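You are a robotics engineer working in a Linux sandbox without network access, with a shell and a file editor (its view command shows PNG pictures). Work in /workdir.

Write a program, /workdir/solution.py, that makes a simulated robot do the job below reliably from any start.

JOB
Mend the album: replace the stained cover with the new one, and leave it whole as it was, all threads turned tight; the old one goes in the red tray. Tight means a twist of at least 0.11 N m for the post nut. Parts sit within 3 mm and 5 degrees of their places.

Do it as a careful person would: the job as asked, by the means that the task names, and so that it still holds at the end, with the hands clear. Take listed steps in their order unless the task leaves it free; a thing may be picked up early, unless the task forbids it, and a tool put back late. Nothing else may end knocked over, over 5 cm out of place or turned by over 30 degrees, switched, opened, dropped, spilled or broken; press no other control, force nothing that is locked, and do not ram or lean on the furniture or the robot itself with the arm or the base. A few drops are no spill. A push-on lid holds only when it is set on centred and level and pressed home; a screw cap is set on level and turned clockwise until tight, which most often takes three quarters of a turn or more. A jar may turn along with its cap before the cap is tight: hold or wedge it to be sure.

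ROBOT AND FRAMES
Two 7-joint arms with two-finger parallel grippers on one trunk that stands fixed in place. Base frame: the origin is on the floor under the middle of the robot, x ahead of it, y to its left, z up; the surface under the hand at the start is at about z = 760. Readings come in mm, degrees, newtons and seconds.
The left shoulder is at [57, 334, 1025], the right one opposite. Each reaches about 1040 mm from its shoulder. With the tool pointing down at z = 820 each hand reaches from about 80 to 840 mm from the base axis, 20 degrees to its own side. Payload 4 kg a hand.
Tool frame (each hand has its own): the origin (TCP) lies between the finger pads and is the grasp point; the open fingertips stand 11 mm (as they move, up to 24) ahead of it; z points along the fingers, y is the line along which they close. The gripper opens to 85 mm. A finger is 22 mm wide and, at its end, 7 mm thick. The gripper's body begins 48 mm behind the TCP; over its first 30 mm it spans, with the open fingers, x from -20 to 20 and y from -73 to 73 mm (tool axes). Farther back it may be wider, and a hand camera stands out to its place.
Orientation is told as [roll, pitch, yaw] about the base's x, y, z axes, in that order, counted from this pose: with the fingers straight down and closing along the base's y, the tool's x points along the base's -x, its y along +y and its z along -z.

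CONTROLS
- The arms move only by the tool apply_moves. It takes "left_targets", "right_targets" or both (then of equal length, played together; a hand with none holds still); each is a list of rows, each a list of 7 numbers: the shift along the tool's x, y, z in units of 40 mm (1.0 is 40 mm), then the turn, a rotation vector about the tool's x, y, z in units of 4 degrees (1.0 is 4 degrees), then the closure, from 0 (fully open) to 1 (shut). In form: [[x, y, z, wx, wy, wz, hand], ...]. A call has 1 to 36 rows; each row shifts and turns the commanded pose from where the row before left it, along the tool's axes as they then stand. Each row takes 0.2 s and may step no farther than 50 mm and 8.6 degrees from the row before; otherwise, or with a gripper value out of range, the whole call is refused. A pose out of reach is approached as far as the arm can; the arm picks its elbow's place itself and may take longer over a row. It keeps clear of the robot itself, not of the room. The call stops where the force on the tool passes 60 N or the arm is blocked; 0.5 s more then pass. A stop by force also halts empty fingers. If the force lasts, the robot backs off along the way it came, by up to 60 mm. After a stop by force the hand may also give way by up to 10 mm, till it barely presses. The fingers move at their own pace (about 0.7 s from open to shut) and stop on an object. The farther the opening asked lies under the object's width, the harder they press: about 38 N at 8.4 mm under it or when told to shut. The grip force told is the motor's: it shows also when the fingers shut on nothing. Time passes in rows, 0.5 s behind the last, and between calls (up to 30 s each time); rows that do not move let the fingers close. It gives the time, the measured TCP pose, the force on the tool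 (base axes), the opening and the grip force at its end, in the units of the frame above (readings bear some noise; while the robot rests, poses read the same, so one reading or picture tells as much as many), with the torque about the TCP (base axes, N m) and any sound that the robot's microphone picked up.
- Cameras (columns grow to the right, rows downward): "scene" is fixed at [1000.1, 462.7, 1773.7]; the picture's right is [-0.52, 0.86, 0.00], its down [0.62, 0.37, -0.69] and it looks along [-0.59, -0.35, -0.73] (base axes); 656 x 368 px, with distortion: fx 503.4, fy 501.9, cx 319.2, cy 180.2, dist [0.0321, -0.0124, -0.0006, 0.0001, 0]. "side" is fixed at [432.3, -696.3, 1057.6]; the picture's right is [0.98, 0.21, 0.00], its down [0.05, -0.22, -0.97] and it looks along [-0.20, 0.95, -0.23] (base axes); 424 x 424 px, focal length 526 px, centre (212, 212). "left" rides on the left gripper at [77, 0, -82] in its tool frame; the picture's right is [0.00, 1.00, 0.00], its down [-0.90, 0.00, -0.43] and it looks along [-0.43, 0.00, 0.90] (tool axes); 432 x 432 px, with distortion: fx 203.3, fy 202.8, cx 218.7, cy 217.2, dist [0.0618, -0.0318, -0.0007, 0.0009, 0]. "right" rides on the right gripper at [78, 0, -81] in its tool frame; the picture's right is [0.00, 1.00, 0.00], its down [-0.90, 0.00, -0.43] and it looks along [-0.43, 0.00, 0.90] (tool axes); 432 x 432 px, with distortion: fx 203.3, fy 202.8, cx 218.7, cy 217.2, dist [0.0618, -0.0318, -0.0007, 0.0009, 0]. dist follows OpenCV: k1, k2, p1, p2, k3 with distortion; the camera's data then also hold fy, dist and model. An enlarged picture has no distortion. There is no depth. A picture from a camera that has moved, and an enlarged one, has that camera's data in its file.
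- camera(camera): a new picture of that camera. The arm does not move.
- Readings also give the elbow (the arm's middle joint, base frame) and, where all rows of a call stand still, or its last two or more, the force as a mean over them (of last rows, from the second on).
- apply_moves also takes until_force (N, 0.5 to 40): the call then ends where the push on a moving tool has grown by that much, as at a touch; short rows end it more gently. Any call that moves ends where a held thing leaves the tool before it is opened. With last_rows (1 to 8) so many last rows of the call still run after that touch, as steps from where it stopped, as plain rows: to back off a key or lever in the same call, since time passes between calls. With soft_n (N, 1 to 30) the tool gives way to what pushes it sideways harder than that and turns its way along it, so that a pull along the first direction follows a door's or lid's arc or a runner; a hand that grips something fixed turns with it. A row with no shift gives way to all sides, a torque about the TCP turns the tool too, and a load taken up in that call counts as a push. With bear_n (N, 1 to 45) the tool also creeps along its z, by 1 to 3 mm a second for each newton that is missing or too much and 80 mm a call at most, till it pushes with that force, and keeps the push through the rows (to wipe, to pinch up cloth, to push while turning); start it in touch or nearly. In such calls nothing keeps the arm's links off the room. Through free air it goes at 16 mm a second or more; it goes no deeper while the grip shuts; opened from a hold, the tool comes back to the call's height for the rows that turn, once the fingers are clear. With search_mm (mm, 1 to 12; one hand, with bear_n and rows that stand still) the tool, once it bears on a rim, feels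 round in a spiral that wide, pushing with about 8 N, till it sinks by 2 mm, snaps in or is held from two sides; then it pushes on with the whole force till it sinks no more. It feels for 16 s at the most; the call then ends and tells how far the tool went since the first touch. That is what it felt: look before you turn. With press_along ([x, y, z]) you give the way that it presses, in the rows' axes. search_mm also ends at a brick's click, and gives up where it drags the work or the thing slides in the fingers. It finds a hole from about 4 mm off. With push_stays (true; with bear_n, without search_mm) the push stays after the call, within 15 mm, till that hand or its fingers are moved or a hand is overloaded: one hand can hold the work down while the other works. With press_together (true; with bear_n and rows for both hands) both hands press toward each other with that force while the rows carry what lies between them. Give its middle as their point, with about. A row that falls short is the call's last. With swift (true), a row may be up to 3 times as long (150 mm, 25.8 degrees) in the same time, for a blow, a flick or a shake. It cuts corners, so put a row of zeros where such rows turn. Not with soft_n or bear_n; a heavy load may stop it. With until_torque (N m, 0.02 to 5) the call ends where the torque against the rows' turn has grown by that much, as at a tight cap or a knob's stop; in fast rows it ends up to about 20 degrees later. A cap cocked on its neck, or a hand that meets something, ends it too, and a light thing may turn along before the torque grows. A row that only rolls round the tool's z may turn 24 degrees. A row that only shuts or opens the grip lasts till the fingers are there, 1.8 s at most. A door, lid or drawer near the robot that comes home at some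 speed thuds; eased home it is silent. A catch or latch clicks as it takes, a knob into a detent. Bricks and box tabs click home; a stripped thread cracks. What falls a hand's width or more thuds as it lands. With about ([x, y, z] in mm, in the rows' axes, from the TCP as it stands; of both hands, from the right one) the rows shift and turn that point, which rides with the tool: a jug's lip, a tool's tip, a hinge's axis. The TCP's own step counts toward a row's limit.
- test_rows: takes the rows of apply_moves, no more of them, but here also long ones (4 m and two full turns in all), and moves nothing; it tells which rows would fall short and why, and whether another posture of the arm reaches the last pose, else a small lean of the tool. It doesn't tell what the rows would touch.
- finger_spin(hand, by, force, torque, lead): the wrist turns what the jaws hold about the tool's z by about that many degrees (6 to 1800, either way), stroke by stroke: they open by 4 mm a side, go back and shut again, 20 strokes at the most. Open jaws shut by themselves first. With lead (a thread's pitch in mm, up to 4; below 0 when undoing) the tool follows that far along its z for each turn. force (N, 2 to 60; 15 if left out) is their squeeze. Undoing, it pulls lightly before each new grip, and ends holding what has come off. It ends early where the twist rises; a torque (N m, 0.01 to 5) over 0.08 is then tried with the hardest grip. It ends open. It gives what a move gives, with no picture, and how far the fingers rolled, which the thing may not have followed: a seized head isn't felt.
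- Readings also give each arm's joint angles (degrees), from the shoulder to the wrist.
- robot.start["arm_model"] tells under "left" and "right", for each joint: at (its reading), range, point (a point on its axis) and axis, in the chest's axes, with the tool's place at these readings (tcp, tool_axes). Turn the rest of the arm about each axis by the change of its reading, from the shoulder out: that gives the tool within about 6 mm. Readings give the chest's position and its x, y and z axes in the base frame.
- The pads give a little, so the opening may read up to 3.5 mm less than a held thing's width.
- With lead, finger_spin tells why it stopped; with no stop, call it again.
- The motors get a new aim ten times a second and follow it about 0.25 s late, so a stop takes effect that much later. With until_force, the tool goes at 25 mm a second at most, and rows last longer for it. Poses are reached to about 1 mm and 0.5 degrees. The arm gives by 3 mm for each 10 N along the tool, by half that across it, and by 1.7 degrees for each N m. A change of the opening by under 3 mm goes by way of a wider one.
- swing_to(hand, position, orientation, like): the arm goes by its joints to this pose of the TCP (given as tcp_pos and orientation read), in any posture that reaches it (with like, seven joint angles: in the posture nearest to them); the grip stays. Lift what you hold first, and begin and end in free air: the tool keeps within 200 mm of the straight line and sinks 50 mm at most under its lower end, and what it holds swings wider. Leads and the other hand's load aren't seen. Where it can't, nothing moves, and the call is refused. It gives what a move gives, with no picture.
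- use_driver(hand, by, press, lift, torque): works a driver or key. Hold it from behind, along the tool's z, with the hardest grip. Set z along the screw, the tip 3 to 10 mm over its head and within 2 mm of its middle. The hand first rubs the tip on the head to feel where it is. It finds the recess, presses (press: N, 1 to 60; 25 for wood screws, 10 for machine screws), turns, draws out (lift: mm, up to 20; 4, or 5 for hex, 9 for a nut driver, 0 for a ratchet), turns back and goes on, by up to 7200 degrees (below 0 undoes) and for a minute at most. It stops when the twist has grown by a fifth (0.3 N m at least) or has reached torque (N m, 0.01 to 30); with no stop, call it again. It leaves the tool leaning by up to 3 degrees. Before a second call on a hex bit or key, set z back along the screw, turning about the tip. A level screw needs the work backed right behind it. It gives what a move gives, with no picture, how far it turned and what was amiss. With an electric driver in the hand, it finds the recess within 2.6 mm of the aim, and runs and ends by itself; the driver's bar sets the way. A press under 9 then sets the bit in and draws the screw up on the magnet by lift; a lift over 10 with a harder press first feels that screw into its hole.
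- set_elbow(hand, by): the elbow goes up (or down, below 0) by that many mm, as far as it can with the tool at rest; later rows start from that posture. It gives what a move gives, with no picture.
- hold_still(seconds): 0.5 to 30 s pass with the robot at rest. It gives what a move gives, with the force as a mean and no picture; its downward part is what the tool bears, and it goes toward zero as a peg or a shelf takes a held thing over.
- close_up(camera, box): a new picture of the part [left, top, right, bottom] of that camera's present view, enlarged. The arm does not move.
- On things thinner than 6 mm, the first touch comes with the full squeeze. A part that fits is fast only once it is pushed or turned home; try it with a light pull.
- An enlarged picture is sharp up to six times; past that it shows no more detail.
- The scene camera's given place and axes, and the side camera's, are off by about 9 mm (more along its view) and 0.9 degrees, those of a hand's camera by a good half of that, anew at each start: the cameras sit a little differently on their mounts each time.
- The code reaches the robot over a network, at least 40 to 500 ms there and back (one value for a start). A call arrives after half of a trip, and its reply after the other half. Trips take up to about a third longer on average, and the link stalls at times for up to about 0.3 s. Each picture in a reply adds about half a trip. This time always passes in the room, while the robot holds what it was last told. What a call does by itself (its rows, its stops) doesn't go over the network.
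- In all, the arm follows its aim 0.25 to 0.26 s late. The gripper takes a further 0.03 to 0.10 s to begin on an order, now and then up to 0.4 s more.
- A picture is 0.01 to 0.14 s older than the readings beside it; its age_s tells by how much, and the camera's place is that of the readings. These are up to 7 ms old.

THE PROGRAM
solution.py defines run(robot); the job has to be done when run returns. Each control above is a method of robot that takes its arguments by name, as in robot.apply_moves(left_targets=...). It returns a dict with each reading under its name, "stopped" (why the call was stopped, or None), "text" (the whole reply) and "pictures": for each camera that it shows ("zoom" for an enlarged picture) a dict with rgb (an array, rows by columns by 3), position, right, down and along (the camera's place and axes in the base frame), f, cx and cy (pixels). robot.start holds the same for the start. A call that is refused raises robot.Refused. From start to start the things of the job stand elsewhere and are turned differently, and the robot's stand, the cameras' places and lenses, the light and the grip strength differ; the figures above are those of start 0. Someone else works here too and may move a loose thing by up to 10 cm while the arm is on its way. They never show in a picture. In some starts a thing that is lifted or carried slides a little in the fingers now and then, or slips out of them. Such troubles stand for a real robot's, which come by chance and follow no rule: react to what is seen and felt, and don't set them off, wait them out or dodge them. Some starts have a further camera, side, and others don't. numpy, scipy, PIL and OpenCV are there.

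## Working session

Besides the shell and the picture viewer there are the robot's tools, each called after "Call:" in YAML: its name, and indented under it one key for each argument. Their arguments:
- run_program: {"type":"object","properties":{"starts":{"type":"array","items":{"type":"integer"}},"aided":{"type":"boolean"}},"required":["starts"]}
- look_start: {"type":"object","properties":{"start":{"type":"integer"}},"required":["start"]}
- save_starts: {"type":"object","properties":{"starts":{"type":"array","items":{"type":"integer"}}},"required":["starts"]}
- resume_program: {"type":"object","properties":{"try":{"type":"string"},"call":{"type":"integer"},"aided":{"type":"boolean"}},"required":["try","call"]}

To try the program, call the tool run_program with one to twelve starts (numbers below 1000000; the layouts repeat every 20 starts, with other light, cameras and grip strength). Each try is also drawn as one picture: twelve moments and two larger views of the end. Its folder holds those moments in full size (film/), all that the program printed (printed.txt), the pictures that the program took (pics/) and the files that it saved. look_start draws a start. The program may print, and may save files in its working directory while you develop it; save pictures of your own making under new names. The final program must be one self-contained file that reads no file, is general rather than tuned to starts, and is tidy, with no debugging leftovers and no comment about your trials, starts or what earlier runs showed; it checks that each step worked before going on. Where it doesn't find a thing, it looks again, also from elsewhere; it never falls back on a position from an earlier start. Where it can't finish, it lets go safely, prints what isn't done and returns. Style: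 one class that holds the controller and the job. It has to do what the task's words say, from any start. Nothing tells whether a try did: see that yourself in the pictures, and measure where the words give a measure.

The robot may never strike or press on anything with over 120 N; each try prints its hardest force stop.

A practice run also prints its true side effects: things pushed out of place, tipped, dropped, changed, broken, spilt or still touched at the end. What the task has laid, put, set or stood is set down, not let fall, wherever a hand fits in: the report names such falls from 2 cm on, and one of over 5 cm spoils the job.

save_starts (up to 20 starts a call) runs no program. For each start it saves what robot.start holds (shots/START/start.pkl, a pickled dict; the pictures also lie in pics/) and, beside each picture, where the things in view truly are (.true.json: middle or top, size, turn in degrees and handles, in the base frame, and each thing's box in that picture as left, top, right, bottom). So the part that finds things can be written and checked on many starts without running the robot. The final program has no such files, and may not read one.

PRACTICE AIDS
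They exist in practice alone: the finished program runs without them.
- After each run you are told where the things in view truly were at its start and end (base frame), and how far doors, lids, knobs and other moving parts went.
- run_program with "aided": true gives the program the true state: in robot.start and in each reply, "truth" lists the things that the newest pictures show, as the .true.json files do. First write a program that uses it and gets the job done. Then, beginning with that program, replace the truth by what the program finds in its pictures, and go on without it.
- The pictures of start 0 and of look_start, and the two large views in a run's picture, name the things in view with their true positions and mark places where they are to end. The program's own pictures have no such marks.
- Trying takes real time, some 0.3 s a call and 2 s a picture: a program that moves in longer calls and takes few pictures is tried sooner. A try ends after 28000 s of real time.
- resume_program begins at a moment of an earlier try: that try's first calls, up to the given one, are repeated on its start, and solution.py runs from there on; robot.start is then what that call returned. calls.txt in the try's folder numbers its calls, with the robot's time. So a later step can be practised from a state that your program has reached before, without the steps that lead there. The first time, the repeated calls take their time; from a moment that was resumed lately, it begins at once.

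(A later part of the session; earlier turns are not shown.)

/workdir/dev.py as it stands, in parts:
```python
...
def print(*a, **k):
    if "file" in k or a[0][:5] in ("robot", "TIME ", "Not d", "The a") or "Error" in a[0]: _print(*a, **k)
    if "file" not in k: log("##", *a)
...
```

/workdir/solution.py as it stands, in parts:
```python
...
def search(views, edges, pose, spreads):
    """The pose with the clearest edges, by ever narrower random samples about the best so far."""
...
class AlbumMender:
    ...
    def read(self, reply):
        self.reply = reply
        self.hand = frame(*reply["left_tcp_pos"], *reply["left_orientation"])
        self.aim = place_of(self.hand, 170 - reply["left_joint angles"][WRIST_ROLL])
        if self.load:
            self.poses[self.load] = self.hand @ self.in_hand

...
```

Call:
run_program:
  starts: [312,313,314,315,316,317,318,319,322,324,326,328]

```text
start 312: the program ran to its end; ended at 963 s after 448 calls; force stops 0; side effects: none; picture: runs/037_start312/film.png
truly, at the start (base frame, mm): album middle [492.0, 133.0, 784.0], turned -96.0 degrees; new cover middle [515.0, 317.0, 777.0], turned -102.0 degrees; spine strip middle [497.0, 176.0, 796.0], turned -96.0 degrees; post nut middle [455.0, 180.0, 805.0], turned -96.0 degrees; post nut middle [539.0, 171.0, 805.0], turned -96.0 degrees; stained cover middle [492.0, 133.0, 787.0], turned -96.0 degrees; red tray top [477.0, -70.0, 764.0], turned -90.0 degrees; cover rest middle [515.0, 317.0, 766.0], turned -12.0 degrees; red tray middle [477.0, -70.0, 771.0], turned -90.0 degrees; cover board middle [715.0, 270.0, 761.0], turned -87.0 degrees; bone folder middle [825.0, 338.0, 763.0], turned -82.0 degrees; blank board middle [720.0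, 120.0, 761.0], turned -3.0 degrees
truly, at the end (base frame, mm): album middle [498.0, 133.0, 784.0], turned -92.0 degrees; new cover middle [498.0, 133.0, 787.0], turned -92.0 degrees; spine strip middle [499.0, 176.0, 796.0], turned -92.0 degrees; post nut middle [457.0, 177.0, 805.0], turned 29.0 degrees; post nut middle [541.0, 174.0, 805.0], turned 26.0 degrees; stained cover middle [478.0, -76.0, 769.0], turned -90.0 degrees; red tray top [477.0, -70.0, 764.0], turned -90.0 degrees; red tray middle [477.0, -70.0, 771.0], turned -90.0 degrees; blank board middle [715.0, 20.0, 761.0], turned 2.0 degrees; cover rest middle [515.0, 317.0, 766.0], turned -12.0 degrees; blank board middle [720.0, 120.0, 761.0], turned -3.0 degrees; curved needle middle [648.0, -499.0, 763.0], turned 84.0 degrees
The album is mended.

start 313: the program ran to its end; ended at 969 s after 454 calls; force stops 0; side effects: none; picture: runs/037_start313/film.png
truly, at the start (base frame, mm): album middle [560.0, 84.0, 784.0], turned -55.0 degrees; new cover middle [526.0, 279.0, 777.0], turned -67.0 degrees; spine strip middle [535.0, 119.0, 796.0], turned -55.0 degrees; post nut middle [501.0, 95.0, 805.0], turned -55.0 degrees; post nut middle [570.0, 143.0, 805.0], turned -55.0 degrees; stained cover middle [560.0, 84.0, 787.0], turned -55.0 degrees; red tray top [527.0, -120.0, 764.0], turned -90.0 degrees; red tray middle [527.0, -120.0, 771.0], turned -90.0 degrees; blank board middle [765.0, -30.0, 761.0], turned 2.0 degrees; cover board middle [765.0, 220.0, 761.0], turned -87.0 degrees; blank board middle [770.0, 70.0, 761.0], turned -3.0 degrees
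truly, at the end (base frame, mm): album middle [572.0, 84.0, 784.0], turned -47.0 degrees; new cover middle [572.0, 85.0, 787.0], turned -48.0 degrees; spine strip middle [543.0, 116.0, 796.0], turned -47.0 degrees; post nut middle [512.0, 88.0, 805.0], turned 65.0 degrees; post nut middle [573.0, 144.0, 805.0], turned 60.0 degrees; stained cover middle [529.0, -126.0, 769.0], turned -90.0 degrees; red tray top [527.0, -120.0, 764.0], turned -90.0 degrees; red tray middle [527.0, -120.0, 771.0], turned -90.0 degrees; cover rest middle [526.0, 279.0, 766.0], turned 23.0 degrees; blank board middle [770.0, 70.0, 761.0], turned -3.0 degrees; blank board middle [765.0, -30.0, 761.0], turned 2.0 degrees
The album is mended.

start 314: the program ran to its end; ended at 1672 s after 676 calls; force stops 0; side effects: none; picture: runs/037_start314/film.png
truly, at the start (base frame, mm): album middle [487.0, 55.0, 784.0], turned -89.0 degrees; new cover middle [537.0, 232.0, 777.0], turned -55.0 degrees; spine strip middle [487.0, 98.0, 796.0], turned -89.0 degrees; post nut middle [445.0, 97.0, 805.0], turned -89.0 degrees; post nut middle [529.0, 98.0, 805.0], turned -89.0 degrees; stained cover middle [487.0, 55.0, 787.0], turned -89.0 degrees; red tray top [477.0, -170.0, 764.0], turned -90.0 degrees; red tray middle [477.0, -170.0, 771.0], turned -90.0 degrees; cover board middle [715.0, 170.0, 761.0], turned -87.0 degrees; blank board middle [715.0, -80.0, 761.0], turned 2.0 degrees; blank board middle [720.0, 20.0, 761.0], turned -3.0 degrees; bone folder middle [825.0, 238.0, 763.0], turned -82.0 degrees
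truly, at the end (base frame, mm): album middle [491.0, 50.0, 784.0], turned -85.0 degrees; new cover middle [490.0, 50.0, 787.0], turned -85.0 degrees; spine strip middle [486.0, 93.0, 796.0], turned -85.0 degrees; post nut middle [445.0, 89.0, 805.0], turned 104.0 degrees; post nut middle [528.0, 97.0, 805.0], turned 28.0 degrees; stained cover middle [475.0, -180.0, 769.0], turned -90.0 degrees; red tray top [477.0, -170.0, 764.0], turned -90.0 degrees; cover rest middle [537.0, 232.0, 766.0], turned 35.0 degrees; red tray middle [477.0, -170.0, 771.0], turned -90.0 degrees; blank board middle [720.0, 20.0, 761.0], turned -3.0 degrees; cover board middle [715.0, 170.0, 761.0], turned -87.0 degrees; blank board middle [715.0, -80.0, 761.0], turned 2.0 degrees
Trouble: the near nut slipped out of the fingers.
The near nut has toppled; turning it over.
Trouble: the stained cover slipped out of the fingers.
Trouble: the stained cover slipped out of the fingers.
Trouble: the near nut slipped out of the fingers.
The album is mended.

start 315: the program ran to its end; ended at 999 s after 497 calls; force stops 0; side effects: none; picture: runs/037_start315/film.png
truly, at the start (base frame, mm): album middle [376.0, 40.0, 784.0], turned -109.0 degrees; new cover middle [372.0, 239.0, 777.0], turned -61.0 degrees; spine strip middle [390.0, 81.0, 796.0], turned -109.0 degrees; post nut middle [350.0, 94.0, 805.0], turned -109.0 degrees; post nut middle [430.0, 68.0, 805.0], turned -109.0 degrees; stained cover middle [376.0, 40.0, 787.0], turned -109.0 degrees; red tray top [377.0, -170.0, 764.0], turned -90.0 degrees; red tray middle [377.0, -170.0, 771.0], turned -90.0 degrees; cover board middle [615.0, 170.0, 761.0], turned -87.0 degrees; blank board middle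 [615.0, -80.0, 761.0], turned 2.0 degrees; blank board middle [620.0, 20.0, 761.0], turned -3.0 degrees; bone folder middle [725.0, 238.0, 763.0], turned -82.0 degrees; pencil middle [745.0, -50.0, 764.0], turned 82.0 degrees; eraser middle [730.0, 110.0, 766.0], turned -70.0 degrees
truly, at the end (base frame, mm): album middle [376.0, 38.0, 784.0], turned -100.0 degrees; new cover middle [376.0, 38.0, 787.0], turned -100.0 degrees; spine strip middle [384.0, 81.0, 796.0], turned -100.0 degrees; post nut middle [343.0, 88.0, 805.0], turned -6.0 degrees; post nut middle [425.0, 73.0, 805.0], turned 29.0 degrees; stained cover middle [378.0, -175.0, 769.0], turned -90.0 degrees; red tray top [377.0, -170.0, 764.0], turned -90.0 degrees; blank board middle [620.0, 20.0, 761.0], turned -3.0 degrees; cover rest middle [372.0, 238.0, 766.0], turned 29.0 degrees; cover board middle [615.0, 170.0, 761.0], turned -87.0 degrees; blank board middle [615.0, -80.0, 761.0], turned 2.0 degrees; red tray middle [377.0, -170.0, 771.0], turned -90.0 degrees; eraser middle [730.0, 110.0, 766.0], turned -70.0 degrees; red thread tail middle [608.0, -621.0, 763.0]; pencil middle [745.0, -50.0, 764.0], turned 82.0 degrees; red thread middle [618.0, -601.0, 763.0]
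truly, parts that move: lamp switch turns from -12 (shut) to 12 (open) degrees: 12 at the start, 12 to 12 on the way, 12 at the end
Trouble: the strip is no longer under the hand.
The album is mended.

start 316: the program ran to its end; ended at 1310 s after 562 calls; force stops 0; side effects: none; picture: runs/037_start316/film.png
truly, at the start (base frame, mm): album middle [535.0, 10.0, 784.0], turned -89.0 degrees; new cover middle [484.0, 180.0, 777.0], turned -97.0 degrees; spine strip middle [535.0, 53.0, 796.0], turned -89.0 degrees; post nut middle [493.0, 52.0, 805.0], turned -89.0 degrees; post nut middle [577.0, 54.0, 805.0], turned -89.0 degrees; stained cover middle [535.0, 10.0, 787.0], turned -89.0 degrees; red tray top [477.0, -220.0, 764.0], turned -90.0 degrees; red tray middle [477.0, -220.0, 771.0], turned -90.0 degrees; cover board middle [715.0, 120.0, 761.0], turned -87.0 degrees; blank board middle [720.0, -30.0, 761.0], turned -3.0 degrees; bone folder middle [825.0, 188.0, 763.0], turned -82.0 degrees; blank board middle [715.0, -130.0, 761.0], turned 2.0 degrees
truly, at the end (base frame, mm): album middle [532.0, -1.0, 784.0], turned -80.0 degrees; new cover middle [532.0, -1.0, 787.0], turned -80.0 degrees; spine strip middle [525.0, 40.0, 796.0], turned -80.0 degrees; post nut middle [483.0, 34.0, 805.0], turned 29.0 degrees; post nut middle [566.0, 48.0, 805.0], turned -56.0 degrees; stained cover middle [478.0, -225.0, 769.0], turned -90.0 degrees; red tray top [477.0, -220.0, 764.0], turned -90.0 degrees; cover rest middle [484.0, 180.0, 766.0], turned -7.0 degrees; red tray middle [477.0, -220.0, 771.0], turned -90.0 degrees; cover board middle [715.0, 120.0, 761.0], turned -87.0 degrees; blank board middle [720.0,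 -30.0, 761.0], turned -3.0 degrees; blank board middle [715.0, -130.0, 761.0], turned 2.0 degrees
Trouble: the far nut slipped out of the fingers.
The far nut has toppled; turning it over.
The album is mended.

start 317: the program ran to its end; ended at 896 s after 439 calls; force stops 0; side effects: none; picture: runs/037_start317/film.png
truly, at the start (base frame, mm): album middle [453.0, -20.0, 784.0], turned -68.0 degrees; new cover middle [494.0, 146.0, 777.0], turned -95.0 degrees; spine strip middle [437.0, 20.0, 796.0], turned -68.0 degrees; post nut middle [398.0, 5.0, 805.0], turned -68.0 degrees; post nut middle [476.0, 36.0, 805.0], turned -68.0 degrees; stained cover middle [453.0, -20.0, 787.0], turned -68.0 degrees; red tray top [427.0, -220.0, 764.0], turned -90.0 degrees; red tray middle [427.0, -220.0, 771.0], turned -90.0 degrees; blank board middle [665.0, -130.0, 761.0], turned 2.0 degrees; cover rest middle [494.0, 146.0, 766.0], turned -5.0 degrees; blank board middle [670.0, -30.0, 761.0], turned -3.0 degrees; pencil middle [795.0, -100.0, 764.0], turned 82.0 degrees; red thread end middle [804.0, -312.0, 763.0]; cover board middle [665.0, 120.0, 761.0], turned -87.0 degrees; thread roll middle [852.0, -277.0, 783.0], turned -78.0 degrees
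truly, at the end (base frame, mm): album middle [445.0, -29.0, 784.0], turned -57.0 degrees; new cover middle [444.0, -28.0, 787.0], turned -57.0 degrees; spine strip middle [421.0, 8.0, 796.0], turned -57.0 degrees; post nut middle [386.0, -16.0, 805.0], turned 54.0 degrees; post nut middle [456.0, 30.0, 805.0], turned 64.0 degrees; stained cover middle [425.0, -230.0, 769.0], turned -90.0 degrees; red tray top [427.0, -220.0, 764.0], turned -90.0 degrees; cover rest middle [494.0, 146.0, 766.0], turned -5.0 degrees; cover board middle [665.0, 120.0, 761.0], turned -87.0 degrees; blank board middle [670.0, -30.0, 761.0], turned -3.0 degrees; red tray middle [427.0, -220.0, 771.0], turned -90.0 degrees; blank board middle [665.0, -130.0, 761.0], turned 2.0 degrees; eraser middle [780.0, 60.0, 766.0], turned -70.0 degrees
The album is mended.

start 318: the program ran to its end; ended at 912 s after 432 calls; force stops 0; side effects: none; picture: runs/037_start318/film.png
truly, at the start (base frame, mm): album middle [417.0, -29.0, 784.0], turned -58.0 degrees; new cover middle [370.0, 178.0, 777.0], turned -94.0 degrees; spine strip middle [395.0, 7.0, 796.0], turned -58.0 degrees; post nut middle [359.0, -15.0, 805.0], turned -58.0 degrees; post nut middle [430.0, 29.0, 805.0], turned -58.0 degrees; stained cover middle [417.0, -29.0, 787.0], turned -58.0 degrees; red tray top [377.0, -220.0, 764.0], turned -90.0 degrees; red tray middle [377.0, -220.0, 771.0], turned -90.0 degrees; blank board middle [615.0, -130.0, 761.0], turned 2.0 degrees; cover board middle [615.0, 120.0, 761.0], turned -87.0 degrees; blank board middle [620.0, -30.0, 761.0], turned -3.0 degrees; red thread end middle [754.0, -312.0, 763.0]; thread roll middle [802.0, -277.0, 783.0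], turned -78.0 degrees; pencil middle [745.0, -100.0, 764.0], turned 82.0 degrees; bone folder middle [725.0, 188.0, 763.0], turned -82.0 degrees; eraser middle [730.0, 60.0, 766.0], turned -70.0 degrees
truly, at the end (base frame, mm): album middle [413.0, -31.0, 784.0], turned -45.0 degrees; new cover middle [414.0, -31.0, 787.0], turned -45.0 degrees; spine strip middle [383.0, 0.0, 796.0], turned -45.0 degrees; post nut middle [353.0, -30.0, 805.0], turned 65.0 degrees; post nut middle [412.0, 29.0, 805.0], turned 62.0 degrees; stained cover middle [375.0, -226.0, 769.0], turned -90.0 degrees; red tray top [377.0, -220.0, 764.0], turned -90.0 degrees; cover rest middle [370.0, 178.0, 766.0], turned -4.0 degrees; cover board middle [615.0, 120.0, 761.0], turned -87.0 degrees; blank board middle [620.0, -30.0, 761.0], turned -3.0 degrees; blank board middle [615.0, -130.0, 761.0], turned 2.0 degrees; eraser middle [730.0, 60.0, 766.0], turned -70.0 degrees; red tray middle [377.0, -220.0, 771.0], turned -90.0 degrees; bone folder middle [725.0, 188.0, 763.0], turned -82.0 degrees; red thread middle [618.0, -651.0, 763.0]; red thread tail middle [608.0, -671.0, 763.0]
The album is mended.

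start 319: the program ran to its end; ended at 927 s after 440 calls; force stops 0; side effects: none; picture: runs/037_start319/film.png
truly, at the start (base frame, mm): album middle [477.0, 44.0, 784.0], turned -86.0 degrees; new cover middle [500.0, 211.0, 777.0], turned -118.0 degrees; spine strip middle [475.0, 87.0, 796.0], turned -86.0 degrees; post nut middle [433.0, 85.0, 805.0], turned -86.0 degrees; post nut middle [517.0, 90.0, 805.0], turned -86.0 degrees; stained cover middle [477.0, 44.0, 787.0], turned -86.0 degrees; red tray top [477.0, -120.0, 764.0], turned -90.0 degrees; red tray middle [477.0, -120.0, 771.0], turned -90.0 degrees; blank board middle [715.0, -30.0, 761.0], turned 2.0 degrees; cover board middle [715.0, 220.0, 761.0], turned -87.0 degrees
truly, at the end (base frame, mm): album middle [475.0, 39.0, 784.0], turned -79.0 degrees; new cover middle [475.0, 39.0, 787.0], turned -79.0 degrees; spine strip middle [467.0, 81.0, 796.0], turned -79.0 degrees; post nut middle [425.0, 73.0, 805.0], turned 34.0 degrees; post nut middle [508.0, 89.0, 805.0], turned 32.0 degrees; stained cover middle [475.0, -129.0, 769.0], turned -90.0 degrees; red tray top [477.0, -120.0, 764.0], turned -90.0 degrees; cover rest middle [500.0, 211.0, 766.0], turned -28.0 degrees; red tray middle [477.0, -120.0, 771.0], turned -90.0 degrees; blank board middle [720.0, 70.0, 761.0], turned -3.0 degrees; blank board middle [715.0, -30.0, 761.0], turned 2.0 degrees; cover board middle [715.0, 220.0, 761.0], turned -87.0 degrees; curved needle middle [648.0, -549.0, 763.0], turned 84.0 degrees
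The album is mended.

start 322: the program ran to its end; ended at 1002 s after 446 calls; force stops 0; side effects: none; picture: runs/037_start322/film.png
truly, at the start (base frame, mm): album middle [388.0, 83.0, 784.0], turned -55.0 degrees; new cover middle [431.0, 265.0, 777.0], turned -68.0 degrees; spine strip middle [363.0, 118.0, 796.0], turned -55.0 degrees; post nut middle [329.0, 94.0, 805.0], turned -55.0 degrees; post nut middle [398.0, 142.0, 805.0], turned -55.0 degrees; stained cover middle [388.0, 83.0, 787.0], turned -55.0 degrees; red tray top [377.0, -120.0, 764.0], turned -90.0 degrees; red tray middle [377.0, -120.0, 771.0], turned -90.0 degrees; blank board middle [615.0, -30.0, 761.0], turned 2.0 degrees; cover board middle [615.0, 220.0, 761.0], turned -87.0 degrees; bone folder middle [725.0, 288.0, 763.0], turned -82.0 degrees; blank board middle [620.0, 70.0, 761.0], turned -3.0 degrees; eraser middle [730.0, 160.0, 766.0], turned -70.0 degrees; pencil middle [745.0, 0.0, 764.0], turned 82.0 degrees; lamp post middle [944.0, 392.0, 1115.0], turned to 0.0 degrees (shut 0.0, open 60.0)
truly, at the end (base frame, mm): album middle [388.0, 80.0, 784.0], turned -47.0 degrees; new cover middle [387.0, 80.0, 787.0], turned -47.0 degrees; spine strip middle [359.0, 112.0, 796.0], turned -47.0 degrees; post nut middle [328.0, 83.0, 805.0], turned 66.0 degrees; post nut middle [389.0, 141.0, 805.0], turned 64.0 degrees; stained cover middle [376.0, -128.0, 769.0], turned -90.0 degrees; red tray top [377.0, -120.0, 764.0], turned -90.0 degrees; blank board middle [620.0, 70.0, 761.0], turned -3.0 degrees; red tray middle [377.0, -120.0, 771.0], turned -90.0 degrees; blank board middle [615.0, -30.0, 761.0], turned 2.0 degrees; cover rest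 middle [431.0, 265.0, 766.0], turned 22.0 degrees; curved needle middle [548.0, -549.0, 763.0], turned 84.0 degrees; cover board middle [615.0, 220.0, 761.0], turned -87.0 degrees; red thread tail middle [608.0, -571.0, 763.0]; eraser middle [730.0, 160.0, 766.0], turned -70.0 degrees; pencil middle [745.0, 0.0, 764.0], turned 82.0 degrees
truly, parts that move: lamp post turns from 0 (shut) to 60 (open) degrees: 0 at the start, 0 to 0 on the way, 0 at the end
The album is mended.

start 324: the program ran to its end; ended at 1532 s after 689 calls; force stops 0; side effects: none; picture: runs/037_start324/film.png
truly, at the start (base frame, mm): album middle [374.0, 111.0, 784.0], turned -84.0 degrees; new cover middle [333.0, 252.0, 777.0], turned -92.0 degrees; spine strip middle [370.0, 154.0, 796.0], turned -84.0 degrees; post nut middle [328.0, 150.0, 805.0], turned -84.0 degrees; post nut middle [411.0, 158.0, 805.0], turned -84.0 degrees; stained cover middle [374.0, 111.0, 787.0], turned -84.0 degrees; red tray top [377.0, -120.0, 764.0], turned -90.0 degrees; red tray middle [377.0, -120.0, 771.0], turned -90.0 degrees; cover rest middle [333.0, 252.0, 766.0], turned -2.0 degrees; blank board middle [615.0, -30.0, 761.0], turned 2.0 degrees; blank board middle [620.0, 70.0, 761.0], turned -3.0 degrees; cover board middle [615.0, 220.0, 761.0], turned -87.0 degrees; bone folder middle [725.0, 288.0, 763.0], turned -82.0 degrees
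truly, at the end (base frame, mm): album middle [378.0, 109.0, 784.0], turned -78.0 degrees; new cover middle [378.0, 109.0, 787.0], turned -78.0 degrees; spine strip middle [369.0, 151.0, 796.0], turned -78.0 degrees; post nut middle [327.0, 142.0, 805.0], turned 174.0 degrees; post nut middle [409.0, 160.0, 805.0], turned 28.0 degrees; stained cover middle [375.0, -129.0, 769.0], turned -90.0 degrees; red tray top [377.0, -120.0, 764.0], turned -90.0 degrees; blank board middle [620.0, 70.0, 761.0], turned -3.0 degrees; red tray middle [377.0, -120.0, 771.0], turned -90.0 degrees; blank board middle [615.0, -30.0, 761.0], turned 2.0 degrees; cover rest middle [333.0, 252.0, 766.0], turned -2.0 degrees; cover board middle [615.0, 220.0, 761.0], turned -87.0 degrees; red thread tail middle [608.0, -571.0, 763.0]; eraser middle [730.0, 160.0, 766.0], turned -70.0 degrees; pencil middle [745.0, 0.0, 764.0], turned 82.0 degrees; red thread middle [618.0, -551.0, 763.0]
Trouble: the near nut slipped out of the fingers.
No room at the near nut; pulling it clear.
The near nut has toppled; turning it over.
The near nut has toppled; turning it over.
Trouble: the near nut slipped out of the fingers.
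The near nut has toppled; turning it over.
The near nut has toppled; turning it over.
Trouble: the stained cover slipped out of the fingers.
The album is mended.

start 326: the program ran to its end; ended at 1207 s after 602 calls; force stops 0; side effects: none; picture: runs/037_start326/film.png
truly, at the start (base frame, mm): album middle [385.0, 77.0, 784.0], turned -87.0 degrees; new cover middle [341.0, 215.0, 777.0], turned -94.0 degrees; spine strip middle [383.0, 120.0, 796.0], turned -87.0 degrees; post nut middle [341.0, 118.0, 805.0], turned -87.0 degrees; post nut middle [425.0, 122.0, 805.0], turned -87.0 degrees; stained cover middle [385.0, 77.0, 787.0], turned -87.0 degrees; red tray top [377.0, -120.0, 764.0], turned -90.0 degrees; red tray middle [377.0, -120.0, 771.0], turned -90.0 degrees; blank board middle [615.0, -30.0, 761.0], turned 2.0 degrees; blank board middle [620.0, 70.0, 761.0], turned -3.0 degrees; cover board middle [615.0, 220.0, 761.0], turned -87.0 degrees; bone folder middle [725.0, 288.0, 763.0], turned -82.0 degrees; pencil middle [745.0, 0.0, 764.0], turned 82.0 degrees; eraser middle [730.0, 160.0, 766.0], turned -70.0 degrees; thread roll middle [802.0, -177.0, 783.0], turned -78.0 degrees; ruler middle [795.0, 100.0, 761.0], turned -88.0 degrees
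truly, at the end (base frame, mm): album middle [386.0, 73.0, 784.0], turned -78.0 degrees; new cover middle [386.0, 73.0, 787.0], turned -78.0 degrees; spine strip middle [377.0, 115.0, 796.0], turned -78.0 degrees; post nut middle [336.0, 106.0, 805.0], turned 102.0 degrees; post nut middle [418.0, 124.0, 805.0], turned 128.0 degrees; stained cover middle [378.0, -125.0, 769.0], turned -90.0 degrees; red tray top [377.0, -120.0, 764.0], turned -90.0 degrees; blank board middle [620.0, 70.0, 761.0], turned -3.0 degrees; red tray middle [377.0, -120.0, 771.0], turned -90.0 degrees; blank board middle [615.0, -30.0, 761.0], turned 2.0 degrees; cover rest middle [341.0, 216.0, 766.0], turned -4.0 degrees; cover board middle [615.0, 220.0, 761.0], turned -87.0 degrees; red thread tail middle [608.0, -571.0, 763.0]; eraser middle [730.0, 160.0, 766.0], turned -70.0 degrees; pencil middle [745.0, 0.0, 764.0], turned 82.0 degrees; red thread middle [618.0, -551.0, 763.0]
Trouble: the strip is no longer under the hand.
Trouble: the near nut slipped out of the fingers.
The near nut has toppled; turning it over.
The near nut has toppled; turning it over.
Trouble: the far nut slipped out of the fingers.
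The album is mended.

start 328: the program ran to its end; ended at 1047 s after 446 calls; force stops 0; side effects: none; picture: runs/037_start328/film.png
truly, at the start (base frame, mm): album middle [419.0, 64.0, 784.0], turned -92.0 degrees; new cover middle [375.0, 227.0, 777.0], turned -118.0 degrees; spine strip middle [420.0, 107.0, 796.0], turned -92.0 degrees; post nut middle [378.0, 109.0, 805.0], turned -92.0 degrees; post nut middle [462.0, 105.0, 805.0], turned -92.0 degrees; stained cover middle [419.0, 64.0, 787.0], turned -92.0 degrees; red tray top [377.0, -170.0, 764.0], turned -90.0 degrees; red tray middle [377.0, -170.0, 771.0], turned -90.0 degrees; blank board middle [615.0, -80.0, 761.0], turned 2.0 degrees; cover board middle [615.0, 170.0, 761.0], turned -87.0 degrees; blank board middle [620.0, 20.0, 761.0], turned -3.0 degrees; bone folder middle [725.0, 238.0, 763.0], turned -82.0 degrees; pencil middle [745.0, -50.0, 764.0], turned 82.0 degrees; eraser middle [730.0, 110.0, 766.0], turned -70.0 degrees
truly, at the end (base frame, mm): album middle [426.0, 59.0, 784.0], turned -89.0 degrees; new cover middle [427.0, 59.0, 787.0], turned -88.0 degrees; spine strip middle [426.0, 101.0, 796.0], turned -89.0 degrees; post nut middle [383.0, 101.0, 805.0], turned 30.0 degrees; post nut middle [467.0, 103.0, 805.0], turned 27.0 degrees; stained cover middle [375.0, -179.0, 769.0], turned -90.0 degrees; red tray top [377.0, -170.0, 764.0], turned -90.0 degrees; blank board middle [620.0, 20.0, 761.0], turned -3.0 degrees; cover rest middle [375.0, 227.0, 766.0], turned -28.0 degrees; cover board middle [615.0, 170.0, 761.0], turned -87.0 degrees; blank board middle [615.0, -80.0, 761.0], turned 2.0 degrees; red tray middle [377.0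, -170.0, 771.0], turned -90.0 degrees; eraser middle [730.0, 110.0, 766.0], turned -70.0 degrees; red thread tail middle [608.0, -621.0, 763.0]; red thread middle [618.0, -601.0, 763.0]; pencil middle [745.0, -50.0, 764.0], turned 82.0 degrees
truly, parts that move: lamp switch turns from -12 (shut) to 12 (open) degrees: 12 at the start, 12 to 12 on the way, 12 at the end
The album is mended.
```

```bash
cd /workdir; ls runs/037_start315 runs/037_start315/film; ls runs/037_start315/pics | wc -l; ls runs/037_start315/pics | tail -4; grep -n "close_up" runs/037_start315/calls.txt | cut -c1-90 | sed -n 45,85p; tail -22 runs/037_start315/calls.txt | cut -c1-200
```

```text
runs/037_start315:
calls.txt
film
film.png
pics
printed.txt
solution.py

runs/037_start315/film:
00_0s.png
01_47s.png
02_77s.png
03_116s.png
04_173s.png
05_248s.png
06_313s.png
07_435s.png
08_601s.png
09_791s.png
10_878s.png
11_999s.png
214
547_zoom.json
547_zoom.png
549_zoom.json
549_zoom.png
208:208 411.7 s close_up
212:212 416.6 s close_up
223:223 436.6 s close_up
225:225 440.3 s close_up
227:227 446.4 s close_up
231:231 451.6 s close_up
239:239 466.3 s close_up
240:240 466.6 s close_up
246:246 480.6 s close_up
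248:248 485.1 s close_up
254:254 493.2 s close_up
261:261 504.0 s close_up
262:262 504.3 s close_up
264:264 506.4 s close_up
274:274 521.8 s close_up
275:275 522.2 s close_up
277:277 526.1 s close_up
283:283 534.7 s close_up
287:287 541.6 s close_up
289:289 543.8 s close_up
291:291 549.5 s close_up
293:293 551.9 s close_up
297:297 562.5 s close_up
304:304 574.4 s close_up
305:305 574.7 s close_up
307:307 576.8 s close_up
316:316 589.7 s close_up
317:317 590.0 s close_up
319:319 591.9 s close_up
321:321 594.2 s close_up
327:327 604.9 s close_up
336:336 619.2 s close_up
339:339 628.4 s close_up
346:346 637.9 s close_up
355:355 661.2 s close_up
362:362 679.5 s close_up
367:367 695.6 s close_up
374:374 714.3 s close_up
380:380 732.3 s close_up
387:387 751.2 s close_up
392:392 767.8 s close_up
476 959.8 s apply_moves
477 965.5 s apply_moves
478 965.6 s close_up
479 967.0 s apply_moves
480 968.2 s apply_moves
481 969.2 s apply_moves
482 974.7 s apply_moves
483 975.7 s apply_moves
484 976.7 s apply_moves
485 978.0 s apply_moves
486 979.4 s apply_moves
487 982.8 s apply_moves
488 982.9 s close_up
489 988.7 s apply_moves
490 988.8 s close_up
491 991.7 s apply_moves
492 991.8 s close_up
493 993.9 s apply_moves
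494 994.0 s close_up
495 996.2 s apply_moves
496 996.3 s close_up
497 999.3 s apply_moves
```

View /workdir/runs/037_start324/film.png

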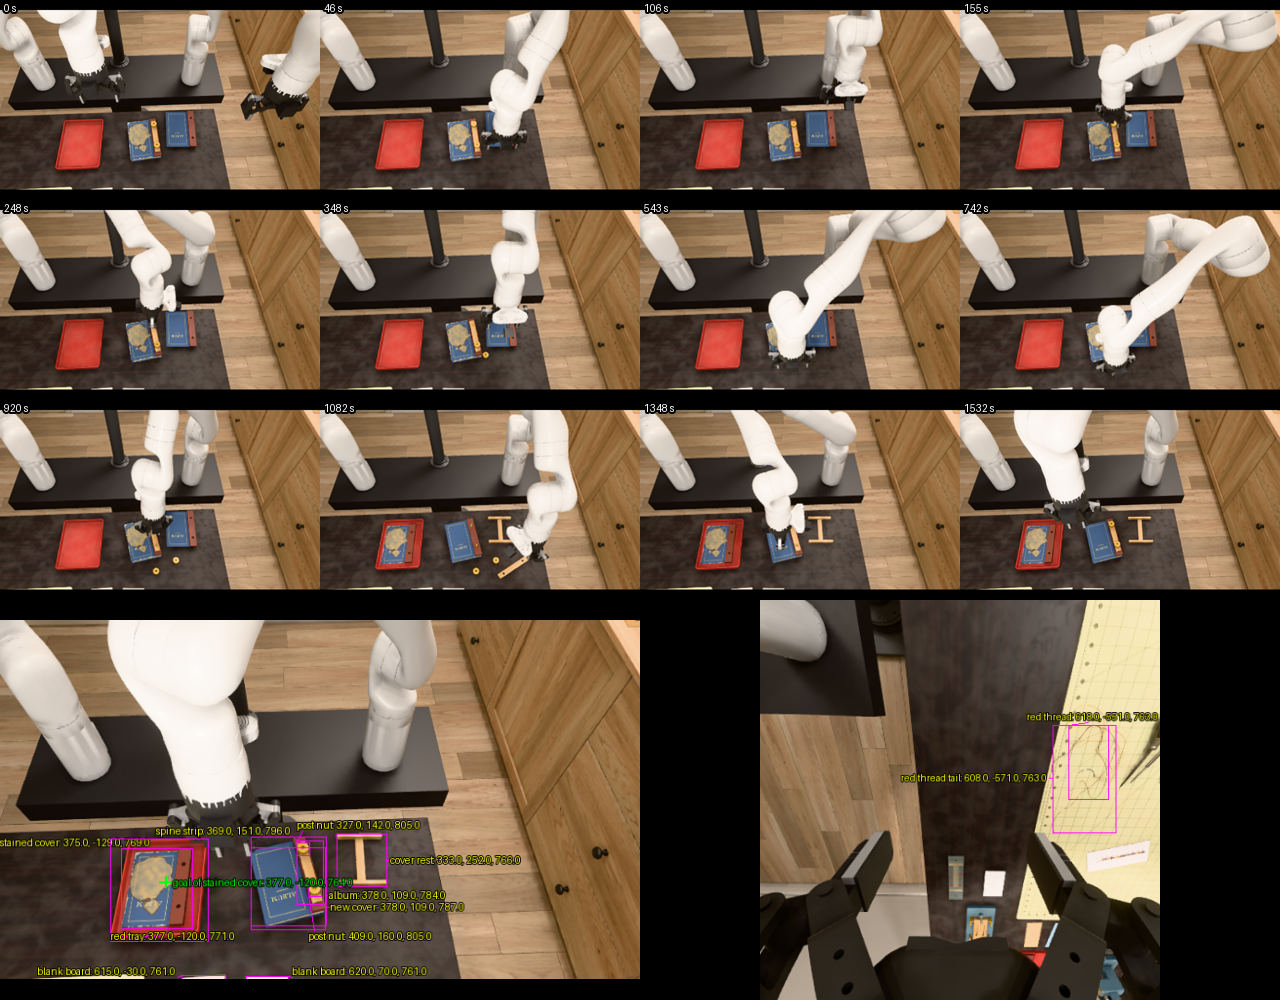

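```bash
cd /workdir && python - <<'E'
import glob,json,cv2,numpy as np
for r in ('037_start315','037_start326'):
    F=sorted(glob.glob(f'runs/{r}/pics/*_zoom.png'))
    tiles=[]
    rng=range(36,72) if r.endswith('315') else range(36,72)
    for i in rng:
        im=cv2.resize(cv2.imread(F[i]),(140,140)); cv2.putText(im,F[i].split('/')[-1][:3],(2,12),0,0.45,(0,255,0),1); tiles.append(im)
    cv2.imwrite(f'm_{r}.png',np.vstack([np.hstack(tiles[k:k+9]) for k in range(0,36,9)]))
cv2.imwrite('m_both.png',np.vstack([cv2.imread('m_037_start315.png'),cv2.imread('m_037_start326.png')]))
E
```

```text
(no output)
```

View /workdir/m_both.png

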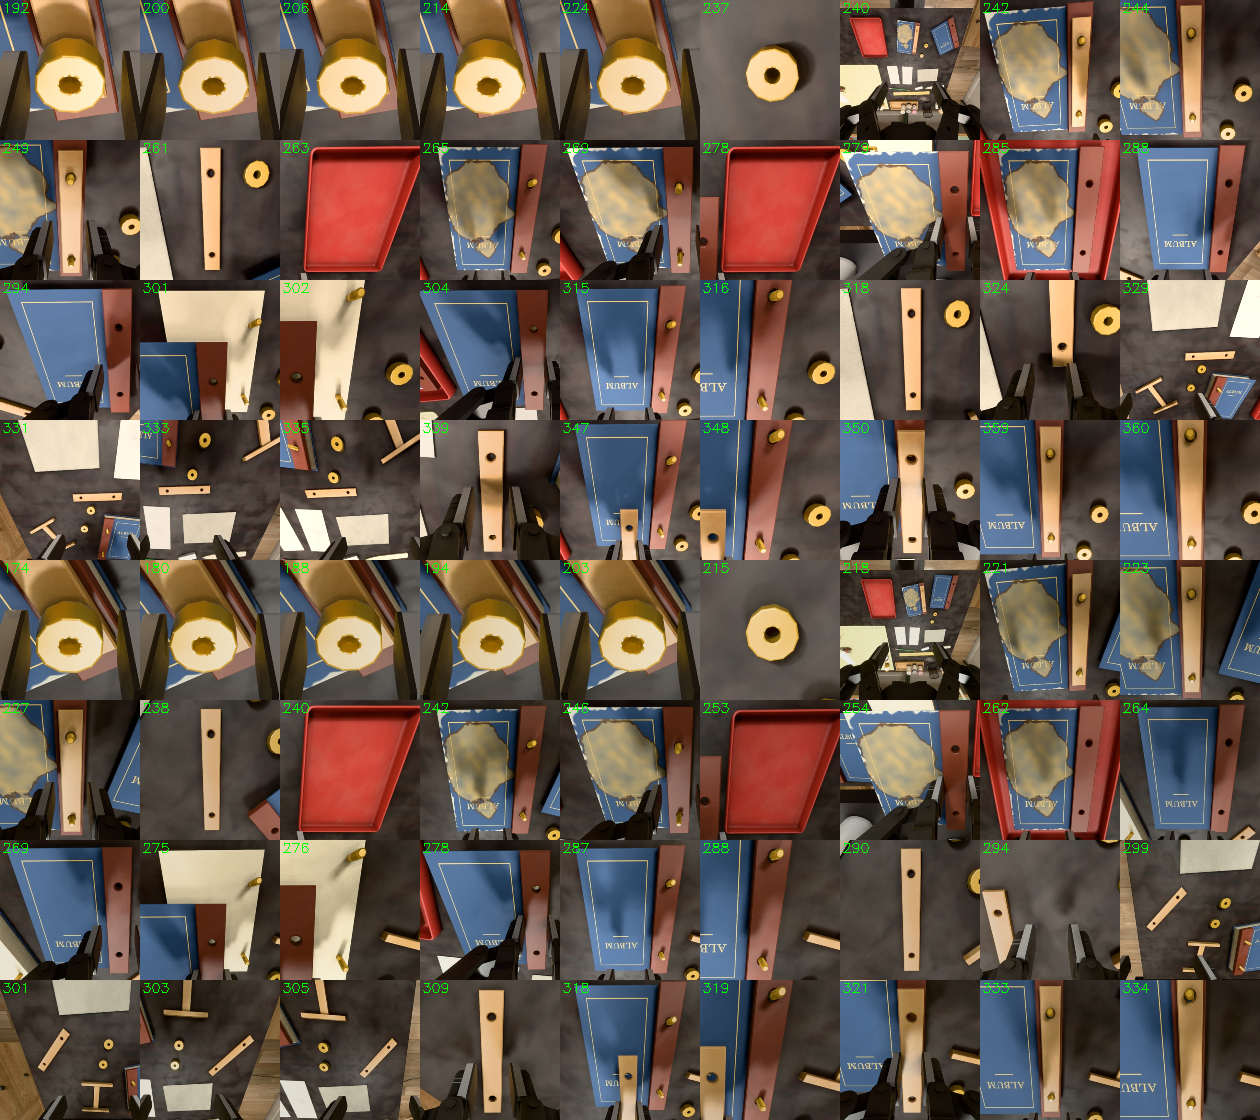

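```bash
cd /workdir && python - <<'E'
import glob,re
v=[]
for f in sorted(glob.glob('runs/036_*/log.txt')):
    L=open(f).read().split('\n')
    for i,l in enumerate(L):
        if "until_torque': 0.22" in l and "{'bear_n': 9}" in L[i+1] and "{'bear_n': 9}" in L[i+2]:
            v.append([float(re.search(r' T(-?[\d.]+)',x)[1]) for x in L[i:i+3]])
print(len(v),v)
E
cmp solution.py final_037.py && echo same
```

```text
16 [[-0.04, 0.21, 0.17], [-0.04, 0.21, 0.2], [-0.1, 0.23, 0.19], [-0.06, 0.24, 0.19], [-0.06, 0.23, 0.23], [-0.05, 0.23, 0.22], [-0.01, 0.19, 0.23], [-0.09, 0.23, 0.2], [-0.03, 0.21, 0.23], [-0.06, 0.22, 0.24], [-0.03, 0.22, 0.17], [-0.01, 0.19, 0.23], [-0.07, 0.21, 0.21], [0.03, 0.18, 0.25], [-0.02, 0.21, 0.26], [-0.06, 0.22, 0.25]]
same
```

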